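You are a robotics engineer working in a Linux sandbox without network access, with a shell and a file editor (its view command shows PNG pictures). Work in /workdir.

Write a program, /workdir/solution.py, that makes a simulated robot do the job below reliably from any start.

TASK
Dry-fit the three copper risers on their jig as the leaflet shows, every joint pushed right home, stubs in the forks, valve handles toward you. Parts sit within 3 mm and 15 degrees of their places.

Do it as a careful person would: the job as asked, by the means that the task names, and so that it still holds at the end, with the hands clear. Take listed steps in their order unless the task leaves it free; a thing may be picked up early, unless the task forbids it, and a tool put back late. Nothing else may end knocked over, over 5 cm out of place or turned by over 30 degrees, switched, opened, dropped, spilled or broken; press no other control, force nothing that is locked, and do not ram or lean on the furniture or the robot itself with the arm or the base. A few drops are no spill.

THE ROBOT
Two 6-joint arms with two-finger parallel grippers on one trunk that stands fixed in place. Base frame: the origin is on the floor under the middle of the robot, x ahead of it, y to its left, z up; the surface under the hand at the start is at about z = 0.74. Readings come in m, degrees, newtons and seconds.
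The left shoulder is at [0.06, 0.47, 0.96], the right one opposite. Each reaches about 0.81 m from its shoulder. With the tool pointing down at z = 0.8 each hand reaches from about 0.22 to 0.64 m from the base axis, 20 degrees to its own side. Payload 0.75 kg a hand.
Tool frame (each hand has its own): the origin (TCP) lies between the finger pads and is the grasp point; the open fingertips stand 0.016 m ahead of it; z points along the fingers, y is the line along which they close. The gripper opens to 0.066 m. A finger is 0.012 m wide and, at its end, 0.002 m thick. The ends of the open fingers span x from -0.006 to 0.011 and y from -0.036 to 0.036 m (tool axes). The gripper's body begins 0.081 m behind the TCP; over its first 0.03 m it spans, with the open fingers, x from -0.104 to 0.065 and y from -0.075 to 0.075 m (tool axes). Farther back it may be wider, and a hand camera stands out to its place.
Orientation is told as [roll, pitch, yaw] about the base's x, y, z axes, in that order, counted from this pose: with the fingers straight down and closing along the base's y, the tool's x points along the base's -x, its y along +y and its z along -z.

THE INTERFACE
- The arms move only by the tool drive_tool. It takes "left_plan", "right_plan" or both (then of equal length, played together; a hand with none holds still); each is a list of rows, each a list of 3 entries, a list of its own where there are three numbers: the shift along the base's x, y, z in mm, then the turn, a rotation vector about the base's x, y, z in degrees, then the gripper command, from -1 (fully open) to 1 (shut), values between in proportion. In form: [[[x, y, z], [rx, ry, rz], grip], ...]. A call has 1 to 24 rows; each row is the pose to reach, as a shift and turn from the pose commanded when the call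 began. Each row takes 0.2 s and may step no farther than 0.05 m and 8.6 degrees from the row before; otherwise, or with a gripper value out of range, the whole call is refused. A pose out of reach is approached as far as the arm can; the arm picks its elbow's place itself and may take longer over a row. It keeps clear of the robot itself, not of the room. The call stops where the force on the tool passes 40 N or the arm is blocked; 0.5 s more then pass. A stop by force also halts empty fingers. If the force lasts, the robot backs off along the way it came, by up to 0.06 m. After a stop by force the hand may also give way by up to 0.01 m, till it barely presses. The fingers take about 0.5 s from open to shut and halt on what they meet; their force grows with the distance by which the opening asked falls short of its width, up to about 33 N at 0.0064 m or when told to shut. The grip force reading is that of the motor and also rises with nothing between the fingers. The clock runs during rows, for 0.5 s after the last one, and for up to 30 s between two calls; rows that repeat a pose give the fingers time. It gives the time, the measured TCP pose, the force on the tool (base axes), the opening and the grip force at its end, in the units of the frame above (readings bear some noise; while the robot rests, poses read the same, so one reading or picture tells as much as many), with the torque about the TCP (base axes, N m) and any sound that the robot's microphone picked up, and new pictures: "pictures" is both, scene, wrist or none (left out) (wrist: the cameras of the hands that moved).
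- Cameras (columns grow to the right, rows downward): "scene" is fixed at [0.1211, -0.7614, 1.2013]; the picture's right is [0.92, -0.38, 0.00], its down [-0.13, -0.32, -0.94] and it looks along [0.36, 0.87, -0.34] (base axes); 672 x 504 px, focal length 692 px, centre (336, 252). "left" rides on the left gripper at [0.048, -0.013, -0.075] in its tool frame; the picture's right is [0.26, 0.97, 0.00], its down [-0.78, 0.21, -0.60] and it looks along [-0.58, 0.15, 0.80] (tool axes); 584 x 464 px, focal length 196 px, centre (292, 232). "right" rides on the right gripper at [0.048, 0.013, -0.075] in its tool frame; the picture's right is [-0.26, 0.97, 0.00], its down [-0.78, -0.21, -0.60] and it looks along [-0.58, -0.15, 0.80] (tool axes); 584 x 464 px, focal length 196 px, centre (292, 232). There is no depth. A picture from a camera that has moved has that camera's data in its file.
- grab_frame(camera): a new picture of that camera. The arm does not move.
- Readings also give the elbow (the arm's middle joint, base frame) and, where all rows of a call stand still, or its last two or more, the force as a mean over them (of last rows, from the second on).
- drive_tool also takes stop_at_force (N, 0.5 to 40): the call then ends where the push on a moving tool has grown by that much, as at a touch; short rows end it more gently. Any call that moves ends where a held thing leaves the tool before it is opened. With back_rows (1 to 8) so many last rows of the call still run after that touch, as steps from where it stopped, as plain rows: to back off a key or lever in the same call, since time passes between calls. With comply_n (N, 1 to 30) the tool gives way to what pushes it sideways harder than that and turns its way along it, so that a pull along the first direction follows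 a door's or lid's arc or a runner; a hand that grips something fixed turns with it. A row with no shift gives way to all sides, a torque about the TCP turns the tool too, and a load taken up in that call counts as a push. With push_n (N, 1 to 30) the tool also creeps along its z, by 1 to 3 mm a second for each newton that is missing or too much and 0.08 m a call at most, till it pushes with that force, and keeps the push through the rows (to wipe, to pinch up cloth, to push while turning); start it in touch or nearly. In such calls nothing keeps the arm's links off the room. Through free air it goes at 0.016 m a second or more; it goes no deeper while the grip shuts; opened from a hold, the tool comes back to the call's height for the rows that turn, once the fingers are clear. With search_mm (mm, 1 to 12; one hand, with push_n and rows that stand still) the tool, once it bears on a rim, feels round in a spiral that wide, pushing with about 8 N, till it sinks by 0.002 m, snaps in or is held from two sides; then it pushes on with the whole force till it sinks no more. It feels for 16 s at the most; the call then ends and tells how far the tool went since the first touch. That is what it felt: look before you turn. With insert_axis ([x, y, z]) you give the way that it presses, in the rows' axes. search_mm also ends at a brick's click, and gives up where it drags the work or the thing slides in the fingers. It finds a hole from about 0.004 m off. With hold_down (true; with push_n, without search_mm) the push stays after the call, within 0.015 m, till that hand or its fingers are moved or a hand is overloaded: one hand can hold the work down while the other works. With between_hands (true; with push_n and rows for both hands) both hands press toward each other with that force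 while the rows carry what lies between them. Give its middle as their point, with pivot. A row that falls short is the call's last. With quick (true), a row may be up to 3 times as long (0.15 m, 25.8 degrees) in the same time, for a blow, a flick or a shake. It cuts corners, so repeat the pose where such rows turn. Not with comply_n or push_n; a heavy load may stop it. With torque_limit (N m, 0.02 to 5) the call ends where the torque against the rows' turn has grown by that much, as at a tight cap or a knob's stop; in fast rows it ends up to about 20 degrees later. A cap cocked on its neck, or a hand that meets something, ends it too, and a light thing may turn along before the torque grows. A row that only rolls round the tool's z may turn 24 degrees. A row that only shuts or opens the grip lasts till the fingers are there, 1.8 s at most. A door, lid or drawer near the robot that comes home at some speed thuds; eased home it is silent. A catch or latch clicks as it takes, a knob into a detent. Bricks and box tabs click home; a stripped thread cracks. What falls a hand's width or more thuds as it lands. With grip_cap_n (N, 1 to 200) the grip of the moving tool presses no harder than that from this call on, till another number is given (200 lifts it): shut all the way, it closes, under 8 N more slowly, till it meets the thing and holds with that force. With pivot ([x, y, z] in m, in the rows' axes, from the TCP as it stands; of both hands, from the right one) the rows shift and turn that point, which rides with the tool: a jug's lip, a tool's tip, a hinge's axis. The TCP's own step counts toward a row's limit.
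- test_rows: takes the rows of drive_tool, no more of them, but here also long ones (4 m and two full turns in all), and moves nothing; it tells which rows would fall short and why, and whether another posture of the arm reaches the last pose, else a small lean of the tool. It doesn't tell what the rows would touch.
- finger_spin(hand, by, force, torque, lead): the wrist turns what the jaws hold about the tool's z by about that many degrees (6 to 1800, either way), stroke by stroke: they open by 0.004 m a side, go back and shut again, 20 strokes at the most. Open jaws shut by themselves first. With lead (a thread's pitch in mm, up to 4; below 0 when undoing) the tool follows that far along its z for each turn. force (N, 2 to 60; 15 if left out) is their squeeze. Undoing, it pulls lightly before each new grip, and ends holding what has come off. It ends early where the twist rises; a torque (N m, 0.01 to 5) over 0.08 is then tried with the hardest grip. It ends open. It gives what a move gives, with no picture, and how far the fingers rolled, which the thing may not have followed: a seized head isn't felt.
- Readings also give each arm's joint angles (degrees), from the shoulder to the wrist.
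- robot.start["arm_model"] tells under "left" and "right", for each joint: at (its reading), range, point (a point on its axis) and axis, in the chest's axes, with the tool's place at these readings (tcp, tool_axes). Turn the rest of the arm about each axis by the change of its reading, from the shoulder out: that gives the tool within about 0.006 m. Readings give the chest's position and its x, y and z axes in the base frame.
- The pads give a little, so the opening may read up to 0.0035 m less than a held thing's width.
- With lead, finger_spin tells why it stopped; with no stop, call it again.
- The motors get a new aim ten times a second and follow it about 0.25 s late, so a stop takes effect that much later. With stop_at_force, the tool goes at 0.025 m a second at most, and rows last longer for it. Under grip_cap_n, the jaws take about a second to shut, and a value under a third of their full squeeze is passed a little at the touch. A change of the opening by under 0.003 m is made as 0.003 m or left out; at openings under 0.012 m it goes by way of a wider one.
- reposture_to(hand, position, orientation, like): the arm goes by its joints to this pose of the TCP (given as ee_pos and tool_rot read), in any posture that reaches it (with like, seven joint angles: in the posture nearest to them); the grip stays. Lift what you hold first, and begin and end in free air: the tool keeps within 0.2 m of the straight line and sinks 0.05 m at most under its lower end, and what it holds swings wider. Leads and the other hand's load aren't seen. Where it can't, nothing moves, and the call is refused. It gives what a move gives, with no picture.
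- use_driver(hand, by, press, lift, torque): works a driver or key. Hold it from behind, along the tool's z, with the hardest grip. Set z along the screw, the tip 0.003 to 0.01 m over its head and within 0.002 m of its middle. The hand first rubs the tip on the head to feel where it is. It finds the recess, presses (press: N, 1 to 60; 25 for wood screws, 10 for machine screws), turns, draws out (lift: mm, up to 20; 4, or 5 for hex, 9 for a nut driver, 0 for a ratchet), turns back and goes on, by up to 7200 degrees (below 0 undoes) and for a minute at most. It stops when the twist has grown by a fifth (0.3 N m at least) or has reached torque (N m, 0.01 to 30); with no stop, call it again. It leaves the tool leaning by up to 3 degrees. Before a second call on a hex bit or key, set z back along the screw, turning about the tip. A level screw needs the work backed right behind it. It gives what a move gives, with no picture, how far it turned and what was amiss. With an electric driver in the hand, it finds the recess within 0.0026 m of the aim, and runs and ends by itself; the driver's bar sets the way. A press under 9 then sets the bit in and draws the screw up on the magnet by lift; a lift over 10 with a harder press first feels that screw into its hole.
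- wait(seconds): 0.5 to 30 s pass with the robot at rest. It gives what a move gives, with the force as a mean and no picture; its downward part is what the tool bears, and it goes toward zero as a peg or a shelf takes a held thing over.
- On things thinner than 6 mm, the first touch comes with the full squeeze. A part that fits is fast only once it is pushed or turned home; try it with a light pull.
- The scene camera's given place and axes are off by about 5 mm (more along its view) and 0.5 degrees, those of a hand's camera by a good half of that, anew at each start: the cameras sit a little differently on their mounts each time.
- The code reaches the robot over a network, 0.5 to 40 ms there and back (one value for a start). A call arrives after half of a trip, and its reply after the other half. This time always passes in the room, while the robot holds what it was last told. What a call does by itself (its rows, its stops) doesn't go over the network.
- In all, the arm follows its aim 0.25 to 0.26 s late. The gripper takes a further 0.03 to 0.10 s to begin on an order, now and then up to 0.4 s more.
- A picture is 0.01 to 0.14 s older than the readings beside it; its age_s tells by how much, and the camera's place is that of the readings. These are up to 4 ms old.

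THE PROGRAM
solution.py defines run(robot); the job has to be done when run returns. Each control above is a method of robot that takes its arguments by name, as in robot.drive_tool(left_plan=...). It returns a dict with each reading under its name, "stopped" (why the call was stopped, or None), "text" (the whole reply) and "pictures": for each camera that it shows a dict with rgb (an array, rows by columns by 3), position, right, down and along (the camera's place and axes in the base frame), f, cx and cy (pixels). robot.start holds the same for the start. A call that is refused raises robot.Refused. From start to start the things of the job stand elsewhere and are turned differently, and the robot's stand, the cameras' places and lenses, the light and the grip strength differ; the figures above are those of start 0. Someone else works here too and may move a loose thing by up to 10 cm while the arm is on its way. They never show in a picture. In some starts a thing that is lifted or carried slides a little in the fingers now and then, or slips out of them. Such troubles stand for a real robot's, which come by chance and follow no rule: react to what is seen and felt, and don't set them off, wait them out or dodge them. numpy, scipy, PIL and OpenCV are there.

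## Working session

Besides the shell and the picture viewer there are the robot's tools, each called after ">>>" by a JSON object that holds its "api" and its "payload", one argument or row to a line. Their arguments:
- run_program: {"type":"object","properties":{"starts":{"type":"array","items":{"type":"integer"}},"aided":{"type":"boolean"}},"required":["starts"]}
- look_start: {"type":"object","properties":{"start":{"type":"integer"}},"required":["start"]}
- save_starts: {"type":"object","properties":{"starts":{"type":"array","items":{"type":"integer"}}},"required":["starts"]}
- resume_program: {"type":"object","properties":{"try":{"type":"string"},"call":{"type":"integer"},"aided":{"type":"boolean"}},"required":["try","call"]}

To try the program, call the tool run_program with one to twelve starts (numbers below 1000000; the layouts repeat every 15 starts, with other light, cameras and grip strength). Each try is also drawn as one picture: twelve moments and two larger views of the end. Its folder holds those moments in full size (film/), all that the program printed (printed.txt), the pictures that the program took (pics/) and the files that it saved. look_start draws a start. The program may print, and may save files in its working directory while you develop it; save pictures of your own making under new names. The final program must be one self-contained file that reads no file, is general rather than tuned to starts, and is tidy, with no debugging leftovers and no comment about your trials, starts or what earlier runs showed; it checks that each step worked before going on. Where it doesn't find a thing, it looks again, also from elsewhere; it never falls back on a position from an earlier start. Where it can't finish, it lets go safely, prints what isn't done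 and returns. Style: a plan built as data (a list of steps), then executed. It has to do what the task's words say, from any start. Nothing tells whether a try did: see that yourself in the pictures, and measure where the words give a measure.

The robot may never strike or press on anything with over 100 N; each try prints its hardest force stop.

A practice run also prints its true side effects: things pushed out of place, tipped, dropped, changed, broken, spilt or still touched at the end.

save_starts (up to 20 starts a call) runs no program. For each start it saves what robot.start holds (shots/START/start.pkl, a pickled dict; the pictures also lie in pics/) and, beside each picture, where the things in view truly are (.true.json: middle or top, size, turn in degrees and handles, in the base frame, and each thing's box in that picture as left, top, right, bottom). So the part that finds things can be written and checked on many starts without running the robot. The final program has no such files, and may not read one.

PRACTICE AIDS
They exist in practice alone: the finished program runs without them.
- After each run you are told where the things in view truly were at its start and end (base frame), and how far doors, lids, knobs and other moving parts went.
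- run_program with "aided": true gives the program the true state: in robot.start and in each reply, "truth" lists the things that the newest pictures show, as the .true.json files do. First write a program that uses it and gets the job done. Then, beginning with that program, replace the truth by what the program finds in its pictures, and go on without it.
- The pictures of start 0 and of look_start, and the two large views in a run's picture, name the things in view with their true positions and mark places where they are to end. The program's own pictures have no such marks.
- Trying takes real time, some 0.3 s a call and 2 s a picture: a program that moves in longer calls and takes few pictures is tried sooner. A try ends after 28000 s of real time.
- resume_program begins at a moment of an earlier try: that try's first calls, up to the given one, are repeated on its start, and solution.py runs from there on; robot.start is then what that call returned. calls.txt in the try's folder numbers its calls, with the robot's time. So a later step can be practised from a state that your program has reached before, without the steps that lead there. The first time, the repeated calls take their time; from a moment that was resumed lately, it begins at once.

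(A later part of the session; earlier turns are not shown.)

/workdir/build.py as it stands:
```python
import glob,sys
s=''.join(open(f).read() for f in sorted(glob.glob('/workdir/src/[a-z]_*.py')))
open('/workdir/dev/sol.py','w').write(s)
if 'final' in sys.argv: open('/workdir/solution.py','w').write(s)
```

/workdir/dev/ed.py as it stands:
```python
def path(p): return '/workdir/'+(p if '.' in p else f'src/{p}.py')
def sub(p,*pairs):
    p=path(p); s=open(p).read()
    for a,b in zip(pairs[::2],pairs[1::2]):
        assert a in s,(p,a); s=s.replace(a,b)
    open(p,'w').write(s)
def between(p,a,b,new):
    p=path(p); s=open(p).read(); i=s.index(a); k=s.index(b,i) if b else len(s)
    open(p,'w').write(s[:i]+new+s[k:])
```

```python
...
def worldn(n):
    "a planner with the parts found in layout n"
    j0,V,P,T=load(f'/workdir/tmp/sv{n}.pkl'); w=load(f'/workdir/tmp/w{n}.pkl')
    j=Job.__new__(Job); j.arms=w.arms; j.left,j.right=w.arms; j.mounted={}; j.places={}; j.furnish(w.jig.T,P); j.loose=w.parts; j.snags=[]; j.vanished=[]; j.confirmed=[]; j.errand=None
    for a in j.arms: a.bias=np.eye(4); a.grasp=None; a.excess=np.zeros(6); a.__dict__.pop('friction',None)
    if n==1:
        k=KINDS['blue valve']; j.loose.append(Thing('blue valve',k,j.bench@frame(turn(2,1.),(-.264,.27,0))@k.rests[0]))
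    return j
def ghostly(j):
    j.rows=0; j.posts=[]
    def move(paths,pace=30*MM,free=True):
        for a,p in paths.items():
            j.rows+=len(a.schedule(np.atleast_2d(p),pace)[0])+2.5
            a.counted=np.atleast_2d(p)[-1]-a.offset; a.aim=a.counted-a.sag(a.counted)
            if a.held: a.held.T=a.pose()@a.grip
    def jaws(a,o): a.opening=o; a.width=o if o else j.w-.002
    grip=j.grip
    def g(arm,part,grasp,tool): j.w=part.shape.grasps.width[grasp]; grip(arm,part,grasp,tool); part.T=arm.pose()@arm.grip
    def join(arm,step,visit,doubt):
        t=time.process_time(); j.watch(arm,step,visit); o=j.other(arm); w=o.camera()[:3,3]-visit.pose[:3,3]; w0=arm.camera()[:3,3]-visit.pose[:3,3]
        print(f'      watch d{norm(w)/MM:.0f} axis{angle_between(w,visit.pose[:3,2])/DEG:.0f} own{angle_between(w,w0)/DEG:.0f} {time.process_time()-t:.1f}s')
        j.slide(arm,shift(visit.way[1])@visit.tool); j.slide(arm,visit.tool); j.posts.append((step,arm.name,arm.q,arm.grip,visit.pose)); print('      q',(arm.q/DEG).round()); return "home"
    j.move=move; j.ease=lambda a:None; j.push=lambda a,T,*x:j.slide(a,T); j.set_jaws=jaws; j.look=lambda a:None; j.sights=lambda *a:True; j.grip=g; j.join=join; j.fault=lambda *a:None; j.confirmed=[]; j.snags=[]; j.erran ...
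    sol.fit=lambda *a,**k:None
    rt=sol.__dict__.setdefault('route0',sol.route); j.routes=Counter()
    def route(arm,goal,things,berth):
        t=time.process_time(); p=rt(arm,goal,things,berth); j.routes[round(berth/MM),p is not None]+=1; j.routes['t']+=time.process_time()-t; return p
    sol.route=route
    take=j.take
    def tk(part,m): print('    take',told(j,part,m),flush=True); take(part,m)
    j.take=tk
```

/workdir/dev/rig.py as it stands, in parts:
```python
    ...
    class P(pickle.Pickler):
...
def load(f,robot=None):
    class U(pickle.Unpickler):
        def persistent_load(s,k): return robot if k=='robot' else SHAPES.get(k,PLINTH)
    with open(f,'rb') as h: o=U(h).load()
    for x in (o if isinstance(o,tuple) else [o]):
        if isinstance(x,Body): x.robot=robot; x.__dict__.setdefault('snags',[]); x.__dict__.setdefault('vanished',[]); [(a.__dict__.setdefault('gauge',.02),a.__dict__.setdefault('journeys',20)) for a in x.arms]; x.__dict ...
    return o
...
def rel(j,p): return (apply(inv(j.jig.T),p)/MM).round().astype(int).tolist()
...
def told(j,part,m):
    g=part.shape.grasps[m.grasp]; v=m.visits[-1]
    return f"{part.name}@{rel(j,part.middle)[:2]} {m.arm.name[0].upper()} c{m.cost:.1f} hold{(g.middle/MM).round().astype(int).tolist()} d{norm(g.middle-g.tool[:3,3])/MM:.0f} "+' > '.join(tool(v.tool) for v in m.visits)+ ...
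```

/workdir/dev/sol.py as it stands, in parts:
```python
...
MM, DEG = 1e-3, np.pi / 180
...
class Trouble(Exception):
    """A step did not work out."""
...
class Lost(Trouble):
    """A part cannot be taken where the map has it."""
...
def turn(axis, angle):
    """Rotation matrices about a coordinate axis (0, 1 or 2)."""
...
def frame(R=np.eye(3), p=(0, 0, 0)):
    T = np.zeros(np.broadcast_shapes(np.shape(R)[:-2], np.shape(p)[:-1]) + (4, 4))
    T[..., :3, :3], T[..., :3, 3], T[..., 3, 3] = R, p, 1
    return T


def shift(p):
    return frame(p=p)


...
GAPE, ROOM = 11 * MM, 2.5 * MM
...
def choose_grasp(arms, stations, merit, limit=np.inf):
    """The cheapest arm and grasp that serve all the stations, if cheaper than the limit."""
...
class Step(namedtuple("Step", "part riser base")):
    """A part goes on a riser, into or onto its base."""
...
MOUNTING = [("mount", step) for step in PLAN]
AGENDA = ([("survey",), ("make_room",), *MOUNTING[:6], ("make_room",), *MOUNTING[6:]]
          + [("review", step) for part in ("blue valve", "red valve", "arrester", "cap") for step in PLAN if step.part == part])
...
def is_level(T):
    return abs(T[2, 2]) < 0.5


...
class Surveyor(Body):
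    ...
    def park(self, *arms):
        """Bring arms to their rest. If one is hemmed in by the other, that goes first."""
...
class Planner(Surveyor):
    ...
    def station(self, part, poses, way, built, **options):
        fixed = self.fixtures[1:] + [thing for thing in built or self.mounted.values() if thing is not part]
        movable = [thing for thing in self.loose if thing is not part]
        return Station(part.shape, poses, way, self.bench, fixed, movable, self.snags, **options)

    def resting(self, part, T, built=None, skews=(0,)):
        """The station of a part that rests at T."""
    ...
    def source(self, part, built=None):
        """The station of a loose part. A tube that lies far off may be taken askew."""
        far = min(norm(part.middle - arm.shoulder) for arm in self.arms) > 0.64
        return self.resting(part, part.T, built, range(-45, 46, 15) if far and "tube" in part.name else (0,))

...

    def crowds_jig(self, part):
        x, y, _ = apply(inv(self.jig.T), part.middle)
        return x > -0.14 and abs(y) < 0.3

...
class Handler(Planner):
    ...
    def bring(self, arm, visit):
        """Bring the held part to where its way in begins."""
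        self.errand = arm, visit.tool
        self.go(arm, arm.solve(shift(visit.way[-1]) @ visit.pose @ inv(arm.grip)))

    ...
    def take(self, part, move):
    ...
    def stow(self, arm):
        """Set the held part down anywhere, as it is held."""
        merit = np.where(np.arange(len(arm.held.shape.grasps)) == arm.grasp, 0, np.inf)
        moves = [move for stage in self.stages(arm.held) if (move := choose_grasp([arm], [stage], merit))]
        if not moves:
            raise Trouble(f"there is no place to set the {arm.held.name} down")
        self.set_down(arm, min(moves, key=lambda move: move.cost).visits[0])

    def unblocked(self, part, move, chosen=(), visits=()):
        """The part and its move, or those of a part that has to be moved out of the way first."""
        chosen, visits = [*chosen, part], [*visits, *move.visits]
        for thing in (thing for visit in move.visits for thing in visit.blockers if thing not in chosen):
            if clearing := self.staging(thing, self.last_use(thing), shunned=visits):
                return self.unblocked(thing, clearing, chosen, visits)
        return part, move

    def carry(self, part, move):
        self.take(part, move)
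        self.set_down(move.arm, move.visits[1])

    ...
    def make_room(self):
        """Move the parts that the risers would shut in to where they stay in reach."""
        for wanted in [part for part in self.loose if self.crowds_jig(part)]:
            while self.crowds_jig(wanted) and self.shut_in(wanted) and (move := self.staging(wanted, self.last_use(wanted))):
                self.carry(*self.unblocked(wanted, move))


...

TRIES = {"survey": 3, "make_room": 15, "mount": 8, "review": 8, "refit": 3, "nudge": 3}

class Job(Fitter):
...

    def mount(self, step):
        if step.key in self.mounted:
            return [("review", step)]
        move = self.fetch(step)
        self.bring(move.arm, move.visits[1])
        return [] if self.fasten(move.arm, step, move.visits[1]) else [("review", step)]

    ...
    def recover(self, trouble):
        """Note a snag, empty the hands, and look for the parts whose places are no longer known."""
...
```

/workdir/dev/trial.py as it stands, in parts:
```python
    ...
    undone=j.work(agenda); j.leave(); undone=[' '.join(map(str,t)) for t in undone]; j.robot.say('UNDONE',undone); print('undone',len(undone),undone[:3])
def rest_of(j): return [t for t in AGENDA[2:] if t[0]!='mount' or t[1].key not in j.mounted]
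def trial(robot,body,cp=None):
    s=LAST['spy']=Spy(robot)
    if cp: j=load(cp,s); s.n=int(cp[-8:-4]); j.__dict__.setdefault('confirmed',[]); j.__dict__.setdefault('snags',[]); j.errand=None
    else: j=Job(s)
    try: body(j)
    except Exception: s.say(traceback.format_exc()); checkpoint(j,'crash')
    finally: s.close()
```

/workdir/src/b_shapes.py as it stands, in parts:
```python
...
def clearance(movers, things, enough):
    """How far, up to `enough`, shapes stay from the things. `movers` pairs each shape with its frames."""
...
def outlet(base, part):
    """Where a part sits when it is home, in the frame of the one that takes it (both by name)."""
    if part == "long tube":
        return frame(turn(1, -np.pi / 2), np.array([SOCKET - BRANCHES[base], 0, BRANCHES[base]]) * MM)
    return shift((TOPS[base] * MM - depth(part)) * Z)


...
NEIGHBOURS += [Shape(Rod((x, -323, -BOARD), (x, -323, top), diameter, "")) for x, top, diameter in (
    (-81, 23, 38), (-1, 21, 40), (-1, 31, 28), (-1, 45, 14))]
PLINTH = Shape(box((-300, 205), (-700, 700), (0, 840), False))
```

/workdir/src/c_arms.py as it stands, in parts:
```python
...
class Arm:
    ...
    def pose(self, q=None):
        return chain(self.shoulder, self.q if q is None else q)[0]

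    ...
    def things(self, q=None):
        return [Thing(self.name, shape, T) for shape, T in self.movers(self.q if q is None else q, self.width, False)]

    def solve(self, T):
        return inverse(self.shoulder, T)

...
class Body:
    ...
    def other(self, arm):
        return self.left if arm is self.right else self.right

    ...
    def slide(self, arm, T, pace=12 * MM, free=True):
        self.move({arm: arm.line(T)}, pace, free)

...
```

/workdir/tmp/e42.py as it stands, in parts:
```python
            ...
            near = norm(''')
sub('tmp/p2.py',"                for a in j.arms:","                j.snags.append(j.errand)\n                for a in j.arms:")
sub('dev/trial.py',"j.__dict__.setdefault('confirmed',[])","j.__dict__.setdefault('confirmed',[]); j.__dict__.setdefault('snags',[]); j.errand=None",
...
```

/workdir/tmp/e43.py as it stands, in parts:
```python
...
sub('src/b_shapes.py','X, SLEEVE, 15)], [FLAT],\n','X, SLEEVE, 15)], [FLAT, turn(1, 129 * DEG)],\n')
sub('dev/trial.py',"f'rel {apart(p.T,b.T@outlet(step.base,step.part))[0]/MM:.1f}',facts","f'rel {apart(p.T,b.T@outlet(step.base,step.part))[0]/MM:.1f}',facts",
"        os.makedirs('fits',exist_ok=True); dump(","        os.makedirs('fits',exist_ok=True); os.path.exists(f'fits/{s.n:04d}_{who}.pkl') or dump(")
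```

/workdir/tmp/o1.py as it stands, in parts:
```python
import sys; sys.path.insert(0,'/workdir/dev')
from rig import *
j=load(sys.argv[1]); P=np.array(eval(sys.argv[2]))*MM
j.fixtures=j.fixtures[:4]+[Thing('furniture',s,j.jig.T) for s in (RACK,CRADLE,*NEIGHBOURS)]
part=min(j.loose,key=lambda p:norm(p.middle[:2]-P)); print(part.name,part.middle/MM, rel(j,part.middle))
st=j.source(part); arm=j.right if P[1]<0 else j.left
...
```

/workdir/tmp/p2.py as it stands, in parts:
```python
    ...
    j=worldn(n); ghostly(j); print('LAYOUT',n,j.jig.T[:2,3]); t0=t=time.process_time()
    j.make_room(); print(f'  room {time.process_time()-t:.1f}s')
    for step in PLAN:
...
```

```bash
cd /workdir && grep -n "CRADLE\|RACK\|NEIGHBOURS\|def opaque" src/*.py | cut -c1-190; sed -n '/^class Chart/,$p' src/e_survey.py
```

```text
src/b_shapes.py:368:RACK = Shape(box((-155, 25), (152, 238), (-BOARD, 2)))
src/b_shapes.py:369:RACK_HOLES = shift(np.array([(x, y, -12.5) for x in (-137, -89, -41, 7) for y in (172, 218)]) * MM)
src/b_shapes.py:370:CRADLE = Shape(box((-125, 15), (-220, -160), (-BOARD, -12)))
src/b_shapes.py:371:NEIGHBOURS = [Shape(box(xs, ys, (-BOARD, top), False)) for xs, ys, top in (
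src/b_shapes.py:374:NEIGHBOURS += [Shape(Rod((x, -323, -BOARD), (x, -323, top), diameter, "")) for x, top, diameter in (
src/e_survey.py:85:NEIGHBOURS += [Shape(wedge(102, (314, 800))), Shape(wedge(73, (-800, -280)))]
src/e_survey.py:107:def opaque(things):
src/e_survey.py:109:    return [thing for thing in things if thing.shape in (JIG, RACK, FLANGE, *KINDS.values())]
src/e_survey.py:123:        self.views, self.holes, self.T = views, jig @ RACK_HOLES, jig @ shift(np.array([-308, -320, -BOARD]) * MM)
src/e_survey.py:124:        woods = [Thing("", Shape(shape.solids[0]), jig) for shape in (CRADLE, JIG, RACK)]
src/e_survey.py:214:                solid = [thing for thing in known if thing.shape is not RACK or name != "medium tube"]
src/g_job.py:117:        self.fixtures += [Thing("furniture", shape, jig) for shape in (RACK, CRADLE, *NEIGHBOURS)]
class Chart:
    """How solid the space over the bench is: what shows as mat or wood from most sides is empty."""

    def __init__(self, views, jig):
        self.views, self.holes, self.T = views, jig @ RACK_HOLES, jig @ shift(np.array([-308, -320, -BOARD]) * MM)
        woods = [Thing("", Shape(shape.solids[0]), jig) for shape in (CRADLE, JIG, RACK)]
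        tops = [wood.shape.solids[0].corners[:, 2].max() + BOARD * MM for wood in woods]
        empty, seen = np.zeros((2, LAYERS, *SIZE), np.float32)
        for view in views:
            masks, redness = [view.covered([wood]) for wood in woods], view.tones[..., 1] * view.unscreened
            mat = view.like_most(redness < -0.15, 0.12, 0.27)
            wood = view.like_most((redness > 0.15) & np.any(masks, 0), 0.06, 0.15)
            grounds = list(itertools.accumulate([mat] + [wood * mask for mask in masks], np.maximum))
            telling = view.unscreened * (1 - view.covered([Thing("", LABELS, jig)]))
            for k, z in enumerate((np.arange(LAYERS) + 0.6) * LAYER):
                empty[k] += view.from_above(grounds[np.searchsorted(tops, z)] * telling, self.T @ shift(z * Z), SIZE)
                seen[k] += view.from_above(telling, self.T @ shift(z * Z), SIZE)
        self.solid = np.pad((np.exp(-5 * empty / (seen + 1)) - 0.4) * (seen > 1.5), ((0, 5), (0, 0), (0, 0)))
        self.floor = np.zeros(SIZE)
        for wood, top in zip(woods, tops):
            self.floor[self.cells(wood, 0)[1:]] = top

    def cells(self, thing, margin):
        """The cells within a margin of a thing."""
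        corners = apply(inv(self.T) @ thing.T, np.vstack([s.corners for s in thing.shape.solids])) / (CELL, CELL, LAYER)
        x, y, k = grid(*[np.arange(max(int(low) - 2, 0), min(int(high) + 3, size))
                         for low, high, size in zip(corners.min(0), corners.max(0), (*SIZE, LAYERS))])
        inside = thing.shape.distance(apply(inv(thing.T) @ self.T, np.c_[x, y, k + 0.6] * (CELL, CELL, LAYER))) < margin
        return k[inside], x[inside], y[inside]

    def lacks(self, part):
        values = self.solid[self.cells(part, -1.5 * MM)]
        return len(values) > 0 and values.mean() < -0.25

    def explain(self, things):
        """Leave out what is known, and list the spots where something else stands on a floor."""
        taken = np.zeros(self.solid.shape, bool)
        for thing in things:
            taken[self.cells(thing, 1.5 * MM)] = True
        self.unknown, floor = self.solid * ~taken, np.rint(self.floor / LAYER).astype(int)
        spots = np.take_along_axis(self.unknown, floor[None] + 1, 0)[0] > 0
        self.spots = np.c_[np.argwhere(spots), floor[spots]]

    def guesses(self, kind, rest, highest, count, tried):
        """The poses in which a resting part stands out best from its surroundings, with that contrast."""
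        cells = np.stack(grid(np.arange(-24, 25), np.arange(-24, 25), np.arange(15)), 1)
        points = (cells + 0.6 * Z) * (CELL, CELL, LAYER)
        outside = kind.distance(apply(inv(rest), points))
        anchor = shift(-points[(outside < 0) & (cells[:, 2] == 1)].mean(0) * (1, 1, 0))
        core, shell = (RNG.permutation(points[mask])[:150] for mask in (outside < -MM, np.abs(outside - 5 * MM) < 2 * MM))
        weights = np.float32(np.r_[np.full(len(core), 1 / len(core)), np.full(len(shell), -1 / len(shell))])
        turns = frame(turn(2, np.arange(0, 1 if kind.spins_freely(rest) else 360, 8) * DEG)) @ anchor
        spots, strides = self.spots[self.spots[:, 2] <= highest], np.array([SIZE[1], 1, SIZE[0] * SIZE[1]])
        steps = [np.rint(apply(T, np.vstack([core, shell])) / (CELL, CELL, LAYER) - 0.6 * Z).astype(int) for T in turns]
        scores = np.array([self.unknown.take((spots @ strides)[:, None] + step @ strides, mode="wrap") @ weights for step in steps])
        feet = np.c_[spots[:, :2] * CELL, self.floor[spots[:, 0], spots[:, 1]]]
        poses, scores = self.T @ shift(feet) @ turns[scores.argmax(0)] @ rest, scores.max(0)
        middles = placed(poses, kind.middle)
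        for middle in tried:
            scores[norm(middles - middle) < 6 * MM] = 0
        while count and scores.max(initial=0) > 0.05:
            best, count = scores.argmax(), count - 1
            tried.append(middles[best])
            yield poses[best], scores[best]
            scores[norm(middles - middles[best]) < (15 if kind.round else 8) * MM] = 0

    def outlined(self, part, things):
        """Fit a resting part in the views that show it best. Gives the share of its outline found, less if it is barely seen."""
        points = apply(part.T, part.shape.skin[::len(part.shape.skin) // 12])
        shown = {view: np.mean(view.frames(points) & ~hidden(points, view.eye, view.screens[:2] + things)) for view in self.views}
        views = sorted(shown, key=lambda view: -shown[view] ** 2 / norm(view.eye - part.middle))[:6]
        share = fit(views, things, {part: on_bench(part, 2.5)}, shaky=(0.4, 0.1), reach=8)[part]
        return share * min(sum(shown.values()) / 1.8, 1)

    def handle_colour(self, valve):
        points = apply(valve.T, valve.shape.solids[-1].surface(4 * MM))
        tones = np.log(np.vstack([sample(view.colours, view.pixels(points))[view.frames(points)] for view in self.views])) @ TONES
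        return "red" if (tones[:, 1] > 0.9).sum() > (tones[:, 2] < -0.35).sum() else "blue"


def find_parts(chart, wanted, known, anyhow):
    """Look for parts by name: in their usual rests on the bench or in their holders, or else in any rest, on the jig too."""
    guesses, found, tried, screens = [], {}, {}, opaque(known)
    for effort in (3, 4, 6, 9):
        sure = [part for part, share in found.items() if share > 0.54]
        chart.explain(known + sure)
        for name in sorted(set(wanted)):
            kind, count = KINDS[name], wanted.count(name) - sum(part.name == name for part in sure)
            poses = [(hole, 0.7) for hole in chart.holes if name == "medium tube" and effort < 5]
            for i, rest in enumerate(kind.rests if anyhow else kind.rests[:name != "medium tube"]):
                if count:
                    poses += chart.guesses(kind, rest, 4 if anyhow else 1, count + effort, tried.setdefault((name, i), []))
            for pose, contrast in poses:
                part = Thing(name, kind, pose)
                share = chart.outlined(part, screens + [other for other in found if not overlap(part, [other], 3 * MM)])
                solid = [thing for thing in known if thing.shape is not RACK or name != "medium tube"]
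                if share > 0.42 + 0.08 * anyhow and not overlap(part, solid, 4 * MM):
                    if "valve" not in name or chart.handle_colour(part) in name:
                        guesses.append((share + 0.3 * contrast, part, share))
        found = {}
        for _, part, share in sorted(guesses, key=lambda guess: -guess[0]):
            if sum(other.name == part.name for other in found) < wanted.count(part.name) and not overlap(part, found, 3 * MM):
                found[part] = share
    return list(found)
```

```bash
cd /workdir && sed -i 's/^CRADLE = Shape(box((-125, 15), (-220, -160), (-BOARD, -12)))/CRADLE = Shape(box((-125, 15), (-220, -160), (-20, -12)))/' src/b_shapes.py && python3 build.py && OMP_NUM_THREADS=1 python3 tmp/o1.py runs/045_start50/cp0472.pkl '(677,-165)' 400 | grep -v NO | awk '{for(i=1;i<=NF;i++) if($i=="room" && $(i+1)>-4.5) print}' | head -40
```

```text
5.6 ok hold 54 at [ 684. -153.  751.] d12 skew -30 az49/t40/r-0 q [ 22.  66.  46.  32.  35. -49.] room -3.0 furniture13 low 2.0
5.6 ok hold 61 at [ 685. -146.  751.] d12 skew -30 az49/t50/r-0 q [ 21.  64.  55.  59.  25. -76.] room -2.8 furniture11 low 1.9
5.6 ok hold 40 at [ 684. -152.  751.] d12 skew -30 az49/t40/r-0 q [ 22.  66.  46.  32.  35. -49.] room -2.6 furniture13 low 2.0
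5.7 ok hold 33 at [ 686. -145.  751.] d12 skew -30 az49/t50/r-0 q [ 21.  65.  55.  59.  25. -75.] room -1.8 furniture11 low 1.9
5.8 ok hold 68 at [ 687. -140.  751.] d12 skew -30 az49/t50/r-0 q [ 22.  65.  54.  57.  25. -73.] room -1.3 furniture4 low 1.9
5.9 ok hold 26 at [ 687. -139.  751.] d12 skew -30 az49/t50/r-0 q [ 22.  65.  53.  57.  25. -73.] room -1.3 furniture4 low 1.9
5.9 ok hold 61 at [ 685. -146.  751.] d12 skew -30 az49/t40/r-0 q [ 22.  67.  44.  30.  36. -47.] room -0.1 furniture4 low 2.0
5.9 ok hold 33 at [ 686. -145.  751.] d12 skew -30 az49/t40/r-0 q [ 22.  67.  43.  30.  36. -47.] room -0.1 furniture4 low 2.1
6.2 ok hold 68 at [ 687. -140.  751.] d12 skew -30 az49/t40/r-0 q [ 23.  69.  41.  29.  37. -45.] room -0.1 furniture4 low 2.1
6.2 ok hold 26 at [ 687. -139.  751.] d12 skew -30 az49/t40/r-0 q [ 23.  69.  41.  29.  37. -45.] room -0.1 furniture4 low 2.1
7.0 ok hold 47 at [ 683. -160.  750.] d12 skew -45 az34/t40/r-0 q [ 24.  62.  55.  16.  24. -22.] room -1.8 furniture15 low 2.0
7.0 ok hold 47 at [ 683. -159.  750.] d12 skew -45 az34/t40/r-0 q [ 25.  62.  55.  16.  24. -22.] room -1.7 furniture15 low 2.0
7.1 ok hold 54 at [ 682. -166.  750.] d12 skew -45 az34/t40/r-0 q [ 24.  61.  57.  17.  23. -24.] room -3.3 furniture15 low 2.0
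7.1 ok hold 40 at [ 682. -167.  750.] d12 skew -45 az34/t40/r-0 q [ 24.  61.  57.  17.  23. -24.] room -3.5 furniture15 low 2.0
7.2 ok hold 54 at [ 684. -153.  751.] d12 skew -45 az34/t40/r-0 q [ 25.  63.  53.  14.  25. -20.] room -0.1 furniture4 low 2.0
7.2 ok hold 40 at [ 684. -152.  751.] d12 skew -45 az34/t40/r-0 q [ 25.  63.  53.  14.  25. -20.] room -0.1 furniture4 low 2.0
7.4 ok hold 26 at [ 679. -181.  750.] d12 skew -45 az34/t30/r-0 q [ 23.  64.  46.   9.  41. -16.] room -2.1 furniture4 low 2.3
7.4 ok hold 68 at [ 679. -180.  750.] d12 skew -45 az34/t30/r0 q [ 23.  65.  45.   9.  41. -16.] room -3.0 furniture4 low 2.3
7.4 ok hold 75 at [ 678. -187.  750.] d12 skew -45 az34/t30/r0 q [ 23.  63.  48.   9.  40. -17.] room -1.0 furniture15 low 2.3
7.4 ok hold 19 at [ 678. -188.  750.] d12 skew -45 az34/t30/r-0 q [ 23.  63.  48.   9.  39. -17.] room -1.0 furniture15 low 2.3
7.4 ok hold 33 at [ 680. -174.  750.] d12 skew -45 az34/t30/r-0 q [ 24.  66.  43.   8.  42. -15.] room -2.5 furniture4 low 2.3
7.4 ok hold 61 at [ 680. -173.  750.] d12 skew -45 az34/t30/r0 q [ 24.  66.  43.   8.  42. -15.] room -2.3 furniture4 low 2.4
7.5 ok hold 40 at [ 682. -167.  750.] d12 skew -45 az34/t30/r-0 q [ 24.  67.  40.   7.  43. -14.] room -1.9 furniture4 low 2.4
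7.5 ok hold 54 at [ 682. -166.  750.] d12 skew -45 az34/t30/r0 q [ 25.  67.  40.   7.  43. -14.] room -1.9 furniture4 low 2.4
7.6 ok hold 47 at [ 683. -160.  750.] d12 skew -45 az34/t30/r-0 q [ 25.  69.  37.   7.  45. -13.] room -1.7 furniture4 low 2.4
7.7 ok hold 47 at [ 683. -159.  750.] d12 skew -45 az34/t30/r0 q [ 25.  69.  36.   7.  45. -13.] room -1.6 furniture4 low 2.4
```

```bash
cd /workdir && python3 - <<'E'
import sys; sys.path.insert(0,'/workdir/dev')
from ed import *
sub('b_shapes','(-81, 23, 38), (-1, 21, 40), (-1, 31, 28), (-1, 45, 14))]','(-81, 26, 44), (-1, 24, 46), (-1, 34, 34), (-1, 48, 20))]')
E
python3 build.py && OMP_NUM_THREADS=1 python3 tmp/o1.py runs/045_start50/cp0472.pkl '(677,-165)' 400 | grep -v NO | awk '{for(i=1;i<=NF;i++) if($i=="room" && $(i+1)>-2) print}' | head -12
ls runs/043_start4 | tr '\n' ' ' | cut -c1-400; grep -v "meas\|push\|hover" runs/043_start4/exp.txt | cut -c1-420 | head -12
cat > tmp/o4.py <<'E'
import sys; sys.path.insert(0,'/workdir/dev')
from ghost import *
j=worldn(4); print(j.jig.T[:3,3],rel(j,j.fixtures[3].T[:3,3]))
v=next(p for p in j.loose if p.name=='red valve'); print(rel(j,v.T[:3,3]),np.arctan2(v.T[1,0],v.T[0,0])/DEG)
print([(p.name,rel(j,p.middle)) for p in j.loose if rel(j,p.middle)[0]>-130])
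for dy in list(range(-200,201,20)):
    T=shift((0,dy*MM,0))@v.T; m=choose_grasp(j.arms,[j.resting(v,T)],v.shape.carrying)
    print(dy,f'{clearance([(v.shape,T[None])],j.things(v)[1:],30*MM)[0]/MM:.0f}',m and told(j,v,m))
E
OMP_NUM_THREADS=1 python3 tmp/o4.py
```

```text
5.9 ok hold 26 at [ 687. -139.  751.] d12 skew -30 az49/t50/r-0 q [ 22.  65.  53.  57.  25. -73.] room -1.8 furniture15 low 1.9
6.2 ok hold 68 at [ 687. -140.  751.] d12 skew -30 az49/t40/r-0 q [ 23.  69.  41.  29.  37. -45.] room -0.1 furniture4 low 2.1
6.2 ok hold 26 at [ 687. -139.  751.] d12 skew -30 az49/t40/r-0 q [ 23.  69.  41.  29.  37. -45.] room -0.1 furniture4 low 2.1
7.5 ok hold 40 at [ 682. -167.  750.] d12 skew -45 az34/t30/r-0 q [ 24.  67.  40.   7.  43. -14.] room -1.9 furniture4 low 2.4
7.5 ok hold 54 at [ 682. -166.  750.] d12 skew -45 az34/t30/r0 q [ 25.  67.  40.   7.  43. -14.] room -1.9 furniture4 low 2.4
7.6 ok hold 47 at [ 683. -160.  750.] d12 skew -45 az34/t30/r-0 q [ 25.  69.  37.   7.  45. -13.] room -1.7 furniture4 low 2.4
7.7 ok hold 47 at [ 683. -159.  750.] d12 skew -45 az34/t30/r0 q [ 25.  69.  36.   7.  45. -13.] room -1.6 furniture4 low 2.4
pics 
[0.6  0.   0.76] [126, 72, 0]
[53, -23, -18] 105.79540831476399
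[('long tube', [66, -170, -10]), ('cap', [-110, -85, -10]), ('medium tube', [-41, 172, 19]), ('medium tube', [-88, 219, 19]), ('short tube', [-56, 273, 4]), ('red valve', [56, -34, 6]), ('arrester', [-83, 132, 22])]
-200 13 red valve@[56, -34] R c1.1 hold[0, 0, 43] d12 az-14/t50/r0 STAGE[54, -234, 7]
-180 6 red valve@[56, -34] R c1.5 hold[0, 0, 43] d12 az76/t40/r-0 STAGE[55, -214, 7]
-160 -1 red valve@[56, -34] R c1.7 hold[0, 0, 43] d12 az76/t40/r-0 STAGE[55, -194, 7]
-140 -6 red valve@[56, -34] R c2.0 hold[0, 0, 43] d12 az76/t40/r-0 STAGE[55, -174, 7]
-120 -6 None
-100 -7 None
-80 -2 None
-60 4 None
-40 5 None
-20 5 None
0 5 None
20 5 None
40 5 None
60 5 None
80 6 red valve@[56, -34] L c8.8 hold[0, 0, 43] d12 az-44/t40/r1 STAGE[56, 46, 7]
100 6 red valve@[56, -34] L c8.0 hold[0, 0, 43] d12 az-59/t40/r0 STAGE[57, 66, 7]
120 6 red valve@[56, -34] L c1.7 hold[0, 0, 43] d12 az-59/t40/r-180 STAGE[57, 86, 7]
140 6 red valve@[56, -34] L c1.2 hold[0, 0, 43] d12 az-59/t50/r0 STAGE[57, 106, 7]
160 10 red valve@[56, -34] L c1.1 hold[0, 0, 43] d12 az-44/t40/r-179 STAGE[57, 126, 7]
180 15 red valve@[56, -34] L c1.1 hold[0, 0, 43] d12 az-44/t40/r1 STAGE[57, 146, 7]
200 15 red valve@[56, -34] L c1.1 hold[0, 0, 43] d12 az-29/t30/r1 STAGE[57, 166, 7]grep: runs/043_start4/exp.txt: No such file or directory
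```

```bash
cd /workdir && cat > tmp/e2.py <<'E'
import sys; sys.path.insert(0,'/workdir/dev')
from ed import *
sub('g_job','''AGENDA = ([("survey",), ("make_room",), *MOUNTING[:6]''','''AGENDA = ([("survey",), ("tow",), ("make_room",), *MOUNTING[:6]''')
sub('g_job','''    def crowds_jig(self, part):''','''    def towing(self, valve, step):
        """The shortest haul along the jig that brings a valve within easy reach, the tube to tow it by, and the move."""
        poses, up = self.places[step.key] @ frame(turn(2, np.arange(0, 360, 6) * DEG)), MM * Z
        for length in np.outer(np.arange(60, 240, 20), (1, -1)).ravel():
            haul = self.jig.T[:3, :3] @ (3, length, 0) * MM
            track = shift(np.outer(np.linspace(0.1, 1, 10), haul)) @ valve.T
            if (clearance([(valve.shape, track)], self.things(valve)[1:], ROOM).min() > 0
                    and choose_grasp(self.arms, [self.resting(valve, track[-2])], valve.shape.carrying, 3)):
                way, options = [-up, 14 * up, haul / 2, haul, haul + 28 * up, 28 * up], []
                for tube in (part for part in self.loose if part.name == step.part):
                    move = choose_grasp(self.arms, [self.source(tube), self.station(tube, poses, way, None)], tube.shape.joining)
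                    options += [(haul, tube, move)] if move and not any(visit.blockers for visit in move.visits) else []
                if options:
                    return min(options, key=lambda option: option[2].cost)
        raise Trouble(f"the {valve.name} cannot be brought within reach")

    def crowds_jig(self, part):''')
sub('h_work','''TRIES = {"survey": 3, ''','''TRIES = {"survey": 3, "tow": 4, ''')
sub('h_work','''    def mount(self, step):
''','''    def tow(self):
        """Draw a standing valve that no hand can take to where one can, by a tube put into its socket."""
        valve = next((part for part in self.loose if "valve" in part.name and not is_level(part.T)
                      and not choose_grasp(self.arms, [self.source(part)], part.shape.carrying)), None)
        if not valve:
            return []
        step = Step("medium tube", "bench", valve.name)
        self.places |= {step.below: valve.T, step.key: valve.T @ outlet(step.base, step.part)}
        haul, tube, move = self.towing(valve, step)
        arm, visit = move.arm, move.visits[1]
        self.take(tube, move)
        self.bring(arm, visit)
        self.mounted[step.below] = valve
        try:
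            if self.join(arm, step, visit, 1.5) != "outside":
                self.park(self.other(arm))
                self.slide(arm, shift(2.5 * MM * Z) @ arm.pose(), 3 * MM)
                self.slide(arm, shift(haul) @ arm.pose(), 4 * MM, free=False)
                valve.T = shift(haul) @ valve.T
            self.slide(arm, shift(28 * MM * Z) @ arm.pose(), 4 * MM, free=False)
        finally:
            del self.mounted[step.below]
        self.recover(Lost(valve))
        return [("tow",)]

    def mount(self, step):
''')
sub('dev/trial.py','AGENDA[2:]','AGENDA[3:]')
sub('dev/ghost.py',"j.move=move;","j.recover=lambda t:[j.stow(a) for a in j.arms if a.held]; j.move=move;","a.grasp=None;","a.grasp=None; a.journeys=9;")
sub('tmp/p2.py',"    j.make_room(); print(f'  room ","    j.tow(); j.make_room(); print(f'  room ")
E
python3 tmp/e2.py && python3 build.py && (OMP_NUM_THREADS=1 timeout 500 python3 tmp/p2.py 4 > tmp/g4.txt 2>&1 & OMP_NUM_THREADS=1 timeout 500 python3 tmp/p2.py 5 > tmp/g5.txt 2>&1; wait); head -20 tmp/g4.txt | cut -c1-200; grep -h "take long\|TROUBLE\|DONE\|take red" tmp/g4.txt tmp/g5.txt | cut -c1-200; cat tmp/full.py
```

```text
LAYOUT 4 [0.6 0. ]
Traceback (most recent call last):
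  File "/workdir/tmp/p2.py", line 5, in <module>
    j.tow(); j.make_room(); print(f'  room {time.process_time()-t:.1f}s')
    ~~~~~^^
  File "/workdir/dev/sol.py", line 2105, in tow
    haul, tube, move = self.towing(valve, step)
                       ~~~~~~~~~~~^^^^^^^^^^^^^
  File "/workdir/dev/sol.py", line 1676, in towing
    raise Trouble(f"the {valve.name} cannot be brought within reach")
sol.Trouble: the red valve cannot be brought within reach
    take long tube@[-120, -192] R c8.0 hold[0, 0, 54] d12 az-3/t10/r86 > az-39/t0/r-180 STAGE[-260, -150, -10]
    take long tube@[-260, -150] L c7.2 hold[0, 0, 61] d12 az-39/t30/r-180 > az-10/t31/r168
    take long tube@[-55, -190] R c7.6 hold[0, 0, 89] d12 az28/t22/r115 > az-39/t10/r-180 STAGE[-260, -150, -10]
    take long tube@[-260, -150] L c6.0 hold[0, 0, 61] d12 az-39/t30/r-180 > az1/t30/r180
    take long tube@[32, -216] R c21.1 hold[0, 0, 68] d12 az49/t40/r-0 > az-59/t40/r0 STAGE[-260, -150, -10]
    take long tube@[-260, -150] R c7.6 hold[0, 0, 54] d12 az-59/t40/r-180 > az8/t41/r-171
    take red valve@[-166, -149] R c3.7 hold[0, 0, 20] d2 az78/t29/r1 > az80/t30/r-1 STAGE[-240, 20, 6]
    take red valve@[-240, 20] L c3.5 hold[0, 0, 20] d2 az-114/t50/r0 > az-14/t50/r0
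DONE 5 cpu 92 sim 909 {(28, True): 93, 't': 20.488607025000046, (28, False): 1, (15, True): 1}
import sys; sys.path.insert(0,'/workdir/dev')
from trial import *
def body(j): finish(j,AGENDA)
def run(robot): trial(robot,body)
```

```bash
cd /workdir && cat > tmp/o4.py <<'E'
import sys; sys.path.insert(0,'/workdir/dev')
from ghost import *
j=worldn(4)
v=next(p for p in j.loose if p.name=='red valve'); P=v.T@outlet(v.name,'medium tube'); up=MM*Z
poses=P@frame(turn(2,np.arange(0,360,6)*DEG))
for name in ('medium tube','long tube'):
  tubes=[p for p in j.loose if p.name==name]; t=tubes[0]
  for arm in j.arms:
    for way in ([-up,14*up,28*up],[-up,14*up,70*MM*Y,140*MM*Y,28*up],[-up,14*up,-70*MM*Y,-140*MM*Y,28*up]):
        g=j.station(t,poses,way,None); m=choose_grasp([arm],[g],t.shape.joining)
        print(name,arm.name,len(way),way[-2][1],m and told(j,t,m),m and (arm.solve(m.visits[0].tool)/DEG).round())
        if m and len(way)>3:
            for u in tubes:
                m=choose_grasp([arm],[j.source(u),g],t.shape.joining); print('       ',m and told(j,u,m))
E
OMP_NUM_THREADS=1 python3 tmp/o4.py
```

```text
medium tube left 3 0.0 None None
medium tube left 5 0.14 None None
medium tube left 5 -0.14 None None
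medium tube right 3 0.0 medium tube@[-41, 172] R c5.7 hold[0, 0, 52] d12 az58/t50/r-0 [ 32.  69.  30.  33.  38. -44.]
medium tube right 5 0.14 None None
medium tube right 5 -0.14 medium tube@[-41, 172] R c6.2 hold[0, 0, 52] d12 az58/t50/r-0 [ 32.  69.  30.  33.  38. -44.]
        None
        medium tube@[-137, 173] R c13.7 hold[0, 0, 62] d12 az70/t60/r180 > az58/t60/r180
        None
long tube left 3 0.0 long tube@[66, -170] L c10.0 hold[0, 0, 89] d12 az-62/t70/r-180 [-32.  69.  35. -74.  29. -96.]
long tube left 5 0.14 long tube@[66, -170] L c13.2 hold[0, 0, 82] d12 az-56/t60/r0 [-34.  69.  30. -41.  29.  49.]
        None
        long tube@[-188, -110] L c15.8 hold[0, 0, 89] d12 az-81/t21/r-180 > az-62/t70/r0
        None
long tube left 5 -0.14 None None
long tube right 3 0.0 long tube@[66, -170] R c5.2 hold[0, 0, 68] d2 az58/t60/r-0 [ 31.  66.  40.  56.  28. -67.]
long tube right 5 0.14 None None
long tube right 5 -0.14 long tube@[66, -170] R c5.7 hold[0, 0, 68] d8 az58/t60/r-0 [ 31.  64.  43.  59.  27. -70.]
        None
        long tube@[-188, -110] R c7.0 hold[0, 0, 68] d12 az99/t29/r-180 > az58/t60/r-0
        long tube@[-137, -186] R c9.3 hold[0, 0, 89] d12 az-87/t21/r-0 > az58/t70/r180
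```

```bash
cd /workdir && cat > tmp/e3.py <<'E'
import sys; sys.path.insert(0,'/workdir/dev')
from ed import *
between('g_job','    def towing(','    def crowds_jig(','''    def towing(self, valve, step):
        """The long tube to tow a valve by, the move, and the shortest haul along the jig that brings the valve within easy reach."""
        poses, up, options = self.places[step.key] @ frame(turn(2, np.arange(0, 360, 6) * DEG)), MM * Z, []
        for side in (1, -1):
            hauls = (self.jig.T[:3, :3] @ (3, side * length, 0) * MM for length in range(60, 240, 20))
            haul = next((haul for haul in hauls if choose_grasp(
                self.arms, [self.resting(valve, shift(0.9 * haul) @ valve.T)], valve.shape.carrying, 3)), None)
            track = [] if haul is None else [(valve.shape, shift(np.outer(np.linspace(0.1, 1, 10), haul)) @ valve.T)]
            if not track or clearance(track, [*self.fixtures[1:], *self.mounted.values()], ROOM).min() < 0:
                continue
            way = [-up, 14 * up, haul / 2, haul, haul + 28 * up, 28 * up]
            for tube in (part for part in self.loose if part.name == "long tube"):
                if move := choose_grasp(self.arms, [self.source(tube), self.station(tube, poses, way, None)], tube.shape.joining):
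                    move.visits[1].blockers += [part for part in self.loose if part is not valve
                                                and clearance(track, [part], 10 * MM).min() < 10 * MM]
                    options.append((tube, move, haul))
        if not options:
            raise Trouble(f"the {valve.name} cannot be brought within reach")
        return min(options, key=lambda option: option[1].cost)

''')
sub('h_work','''        step = Step("medium tube", "bench", valve.name)''','''        step = Step("tow bar", "bench", valve.name)''',
'''        haul, tube, move = self.towing(valve, step)
        arm, visit = move.arm, move.visits[1]
''','''        tube, move, haul = self.towing(valve, step)
        part, move = self.unblocked(tube, move)
        if part is not tube:
            self.carry(part, move)
            return [("tow",)]
        arm, visit = move.arm, move.visits[1]
''','"tow": 4','"tow": 8')
sub('tmp/p2.py',"    j.tow(); j.make_room()","    while j.tow(): pass\n    j.make_room()")
E
python3 tmp/e3.py && python3 build.py && (OMP_NUM_THREADS=1 timeout 500 python3 tmp/p2.py 4 > tmp/g4.txt 2>&1 & OMP_NUM_THREADS=1 timeout 500 python3 tmp/p2.py 9 > tmp/g9.txt 2>&1; wait); head -20 tmp/g4.txt | cut -c1-200; grep -h "take long\|TROUBLE\|DONE\|take red" tmp/g4.txt tmp/g9.txt | cut -c1-200
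```

```text
LAYOUT 4 [0.6 0. ]
    take long tube@[-188, -110] R c7.1 hold[0, 0, 68] d12 az99/t29/r-180 > az58/t60/r-0 BLOCK long tube
      watch d134 axis63 own89 0.3s
      q [ 31.  63.  45.  60.  27. -72.]
  room 18.4s
    take medium tube@[-137, 173] L c14.0 hold[0, 0, 59] d12 az0/t40/r179 > az-60/t40/r180
      watch d161 axis77 own81 0.8s
      q [ -36.   63.   39.  -22.   43. -145.]
   cold medium tube 19.2s
    take medium tube@[-88, 219] L c5.4 hold[0, 0, 52] d8 az-0/t50/r-1 > az-78/t50/r-0
      watch d170 axis50 own75 0.5s
      q [-24.  57.  57. -57.  47.  87.]
   hot medium tube 8.3s
    take medium tube@[-41, 172] L c3.7 hold[0, 0, 38] d2 az-90/t30/r-0 > az0/t30/r-0 STAGE[-260, 30, 15]
    take medium tube@[-260, 30] R c3.5 hold[0, 0, 31] d8 az80/t60/r0 > az78/t60/r0
      watch d174 axis65 own84 0.3s
      q [  23.   62.   58.   75.   47. -104.]
   return medium tube 5.9s
    take tee@[-238, -207] R c6.8 hold[0, 0, 6] d12 az-111/t31/r-179 > az90/t60/r0 STAGE[-260, 30, 7]
    take tee@[-260, 30] L c5.3 hold[0, 0, 44] d8 az-45/t50/r-0 > az-45/t50/r-0
    take long tube@[-188, -110] R c7.1 hold[0, 0, 68] d12 az99/t29/r-180 > az58/t60/r-0 BLOCK long tube
    take long tube@[-230, -80] L c7.4 hold[0, 0, 61] d12 az-80/t40/r-180 > az-7/t40/r170
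    take long tube@[-137, -186] R c7.3 hold[0, 0, 89] d12 az-87/t1/r-180 > az-100/t0/r-0 STAGE[-240, -60, -10]
    take long tube@[-240, -60] L c5.9 hold[0, 0, 54] d12 az-100/t20/r-180 > az-16/t21/r162
  TROUBLE long tube of the return riser a long tube lies where no hand can take it 12 ['<module>', 'mount', 'fetch', 'next_move']
  TROUBLE long tube of the return riser a long tube lies where no hand can take it 12 ['<module>', 'mount', 'fetch', 'next_move']
  TROUBLE long tube of the return riser a long tube lies where no hand can take it 12 ['<module>', 'mount', 'fetch', 'next_move']
    take red valve@[59, -194] R c5.4 hold[0, 0, 43] d12 az76/t40/r-0 > az10/t40/r-0 STAGE[-220, 60, 7]
    take red valve@[-220, 60] L c3.5 hold[0, 0, 20] d2 az25/t50/r-0 > az-15/t50/r-0
DONE 4 cpu 103 sim 924 {(28, True): 86, 't': 24.217548469999883, (28, False): 2, (15, True): 1, (15, False): 2, (8, True): 1}
    take long tube@[-152, -182] R c6.9 hold[0, 0, 61] d12 az-96/t30/r-180 > az9/t31/r-168
    take long tube@[-32, -197] R c9.0 hold[0, 0, 12] d12 az41/t14/r-48 > az79/t10/r0 STAGE[-270, 130, -10]
    take long tube@[-270, 130] L c7.5 hold[0, 0, 61] d12 az-101/t40/r-180 > az-8/t41/r171
    take long tube@[46, -222] R c10.7 hold[0, 0, 61] d12 az48/t20/r-180 > az15/t21/r-163
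    take red valve@[-175, -210] R c6.6 hold[0, 0, 20] d2 az69/t10/r-3 > az83/t10/r-2 STAGE[-250, 90, 6]
    take red valve@[-250, 90] L c6.3 hold[0, 0, 43] d12 az-95/t70/r0 > az-16/t70/r-0
DONE 9 cpu 77 sim 925 {(28, True): 97, 't': 17.82460644699997}
```

```bash
cd /workdir && python3 - <<'E'
import sys; sys.path.insert(0,'/workdir/dev')
from ed import *
sub('tmp/o1.py',"from rig import *","from ghost import *","j=load(sys.argv[1]);","j=worldn(int(sys.argv[1])) if sys.argv[1].isdigit() else load(sys.argv[1]);","rel(j,part.middle))","rel(j,part.middle),'az',np.arctan2(part.T[1,2],part.T[0,2])/DEG)","<-6*MM","<-16*MM")
E
OMP_NUM_THREADS=1 python3 tmp/o1.py 4 '(666,-170)' 50; ls shots/4 shots/4/pics
```

```text
long tube [ 670.37 -165.26  746.77] [66, -170, -10] az 112.80166912080148
skews [-45. -30. -15.   0.  15.  30.  45.]
7.9 NO hold 47 at [ 670. -165.  747.] d12 skew -45 az68/t50/r0 q [ 16.  68.  47.  58.  45. -88.] room -8.0 furniture15 low 1.4
7.9 NO hold 47 at [ 671. -166.  747.] d12 skew -45 az68/t50/r-0 q [ 16.  68.  47.  58.  45. -88.] room -9.0 furniture15 low 1.4
8.0 NO hold 54 at [ 668. -159.  747.] d12 skew -45 az68/t50/r-0 q [ 16.  68.  48.  58.  45. -88.] room -3.4 furniture15 low 1.4
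8.0 NO hold 40 at [ 668. -158.  747.] d12 skew -45 az68/t50/r0 q [ 17.  68.  48.  58.  44. -88.] room -3.0 furniture15 low 1.4
8.1 NO hold 54 at [ 673. -171.  747.] d12 skew -45 az68/t50/r0 q [ 15.  69.  47.  58.  46. -88.] room -11.0 furniture15 low 1.4
8.1 NO hold 40 at [ 673. -172.  747.] d12 skew -45 az68/t50/r-0 q [ 15.  69.  47.  58.  46. -88.] room -11.6 furniture15 low 1.4
8.1 NO hold 61 at [ 665. -153.  747.] d12 skew -45 az68/t50/r-0 q [ 17.  68.  48.  58.  44. -88.] room 0.6 furniture15 low 1.4
8.1 NO hold 33 at [ 665. -152.  747.] d12 skew -45 az68/t50/r0 q [ 17.  68.  48.  58.  44. -88.] room 1.3 furniture15 low 1.4
8.2 NO hold 61 at [ 676. -178.  747.] d12 skew -45 az68/t50/r0 q [ 14.  69.  46.  57.  47. -88.] room -11.8 furniture17 low 1.4
8.2 NO hold 68 at [ 663. -146.  747.] d12 skew -45 az68/t50/r-0 q [ 18.  68.  49.  58.  43. -87.] room 3.3 furniture14 low 1.4
8.2 ok hold 33 at [ 676. -179.  747.] d12 skew -45 az68/t50/r-0 q [ 14.  69.  46.  57.  47. -88.] room -12.1 furniture17 low 1.4
8.2 NO hold 26 at [ 662. -145.  747.] d12 skew -45 az68/t50/r0 q [ 18.  68.  49.  58.  43. -87.] room 3.8 furniture14 low 1.4
8.3 NO hold 75 at [ 660. -140.  747.] d12 skew -45 az68/t50/r-0 q [ 19.  68.  49.  59.  43. -87.] room 4.9 furniture4 low 1.4
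8.3 NO hold 19 at [ 659. -139.  747.] d12 skew -45 az68/t50/r0 q [ 19.  68.  49.  59.  43. -87.] room 4.0 furniture4 low 1.4
8.4 ok hold 68 at [ 678. -184.  747.] d12 skew -45 az68/t50/r0 q [ 14.  69.  46.  57.  47. -88.] room -14.1 furniture17 low 1.5
8.4 ok hold 26 at [ 679. -185.  747.] d12 skew -45 az68/t50/r-0 q [ 14.  69.  46.  57.  47. -88.] room -14.4 furniture17 low 1.5
8.4 NO hold 82 at [ 657. -133.  747.] d12 skew -45 az68/t50/r-0 q [ 19.  68.  49.  59.  42. -87.] room -0.3 furniture4 low 1.3
8.5 NO hold 12 at [ 657. -133.  747.] d12 skew -45 az68/t50/r0 q [ 19.  68.  49.  59.  42. -87.] room -0.3 furniture4 low 1.3
8.6 NO hold 89 at [ 654. -127.  747.] d12 skew -45 az68/t50/r-0 q [ 20.  67.  50.  59.  41. -86.] room -4.1 jig0 low 1.3
shots/4:
pics
start.pkl

shots/4/pics:
000_left.json
000_left.png
000_left.true.json
000_right.json
000_right.png
000_right.true.json
000_scene.json
000_scene.png
000_scene.true.json
```

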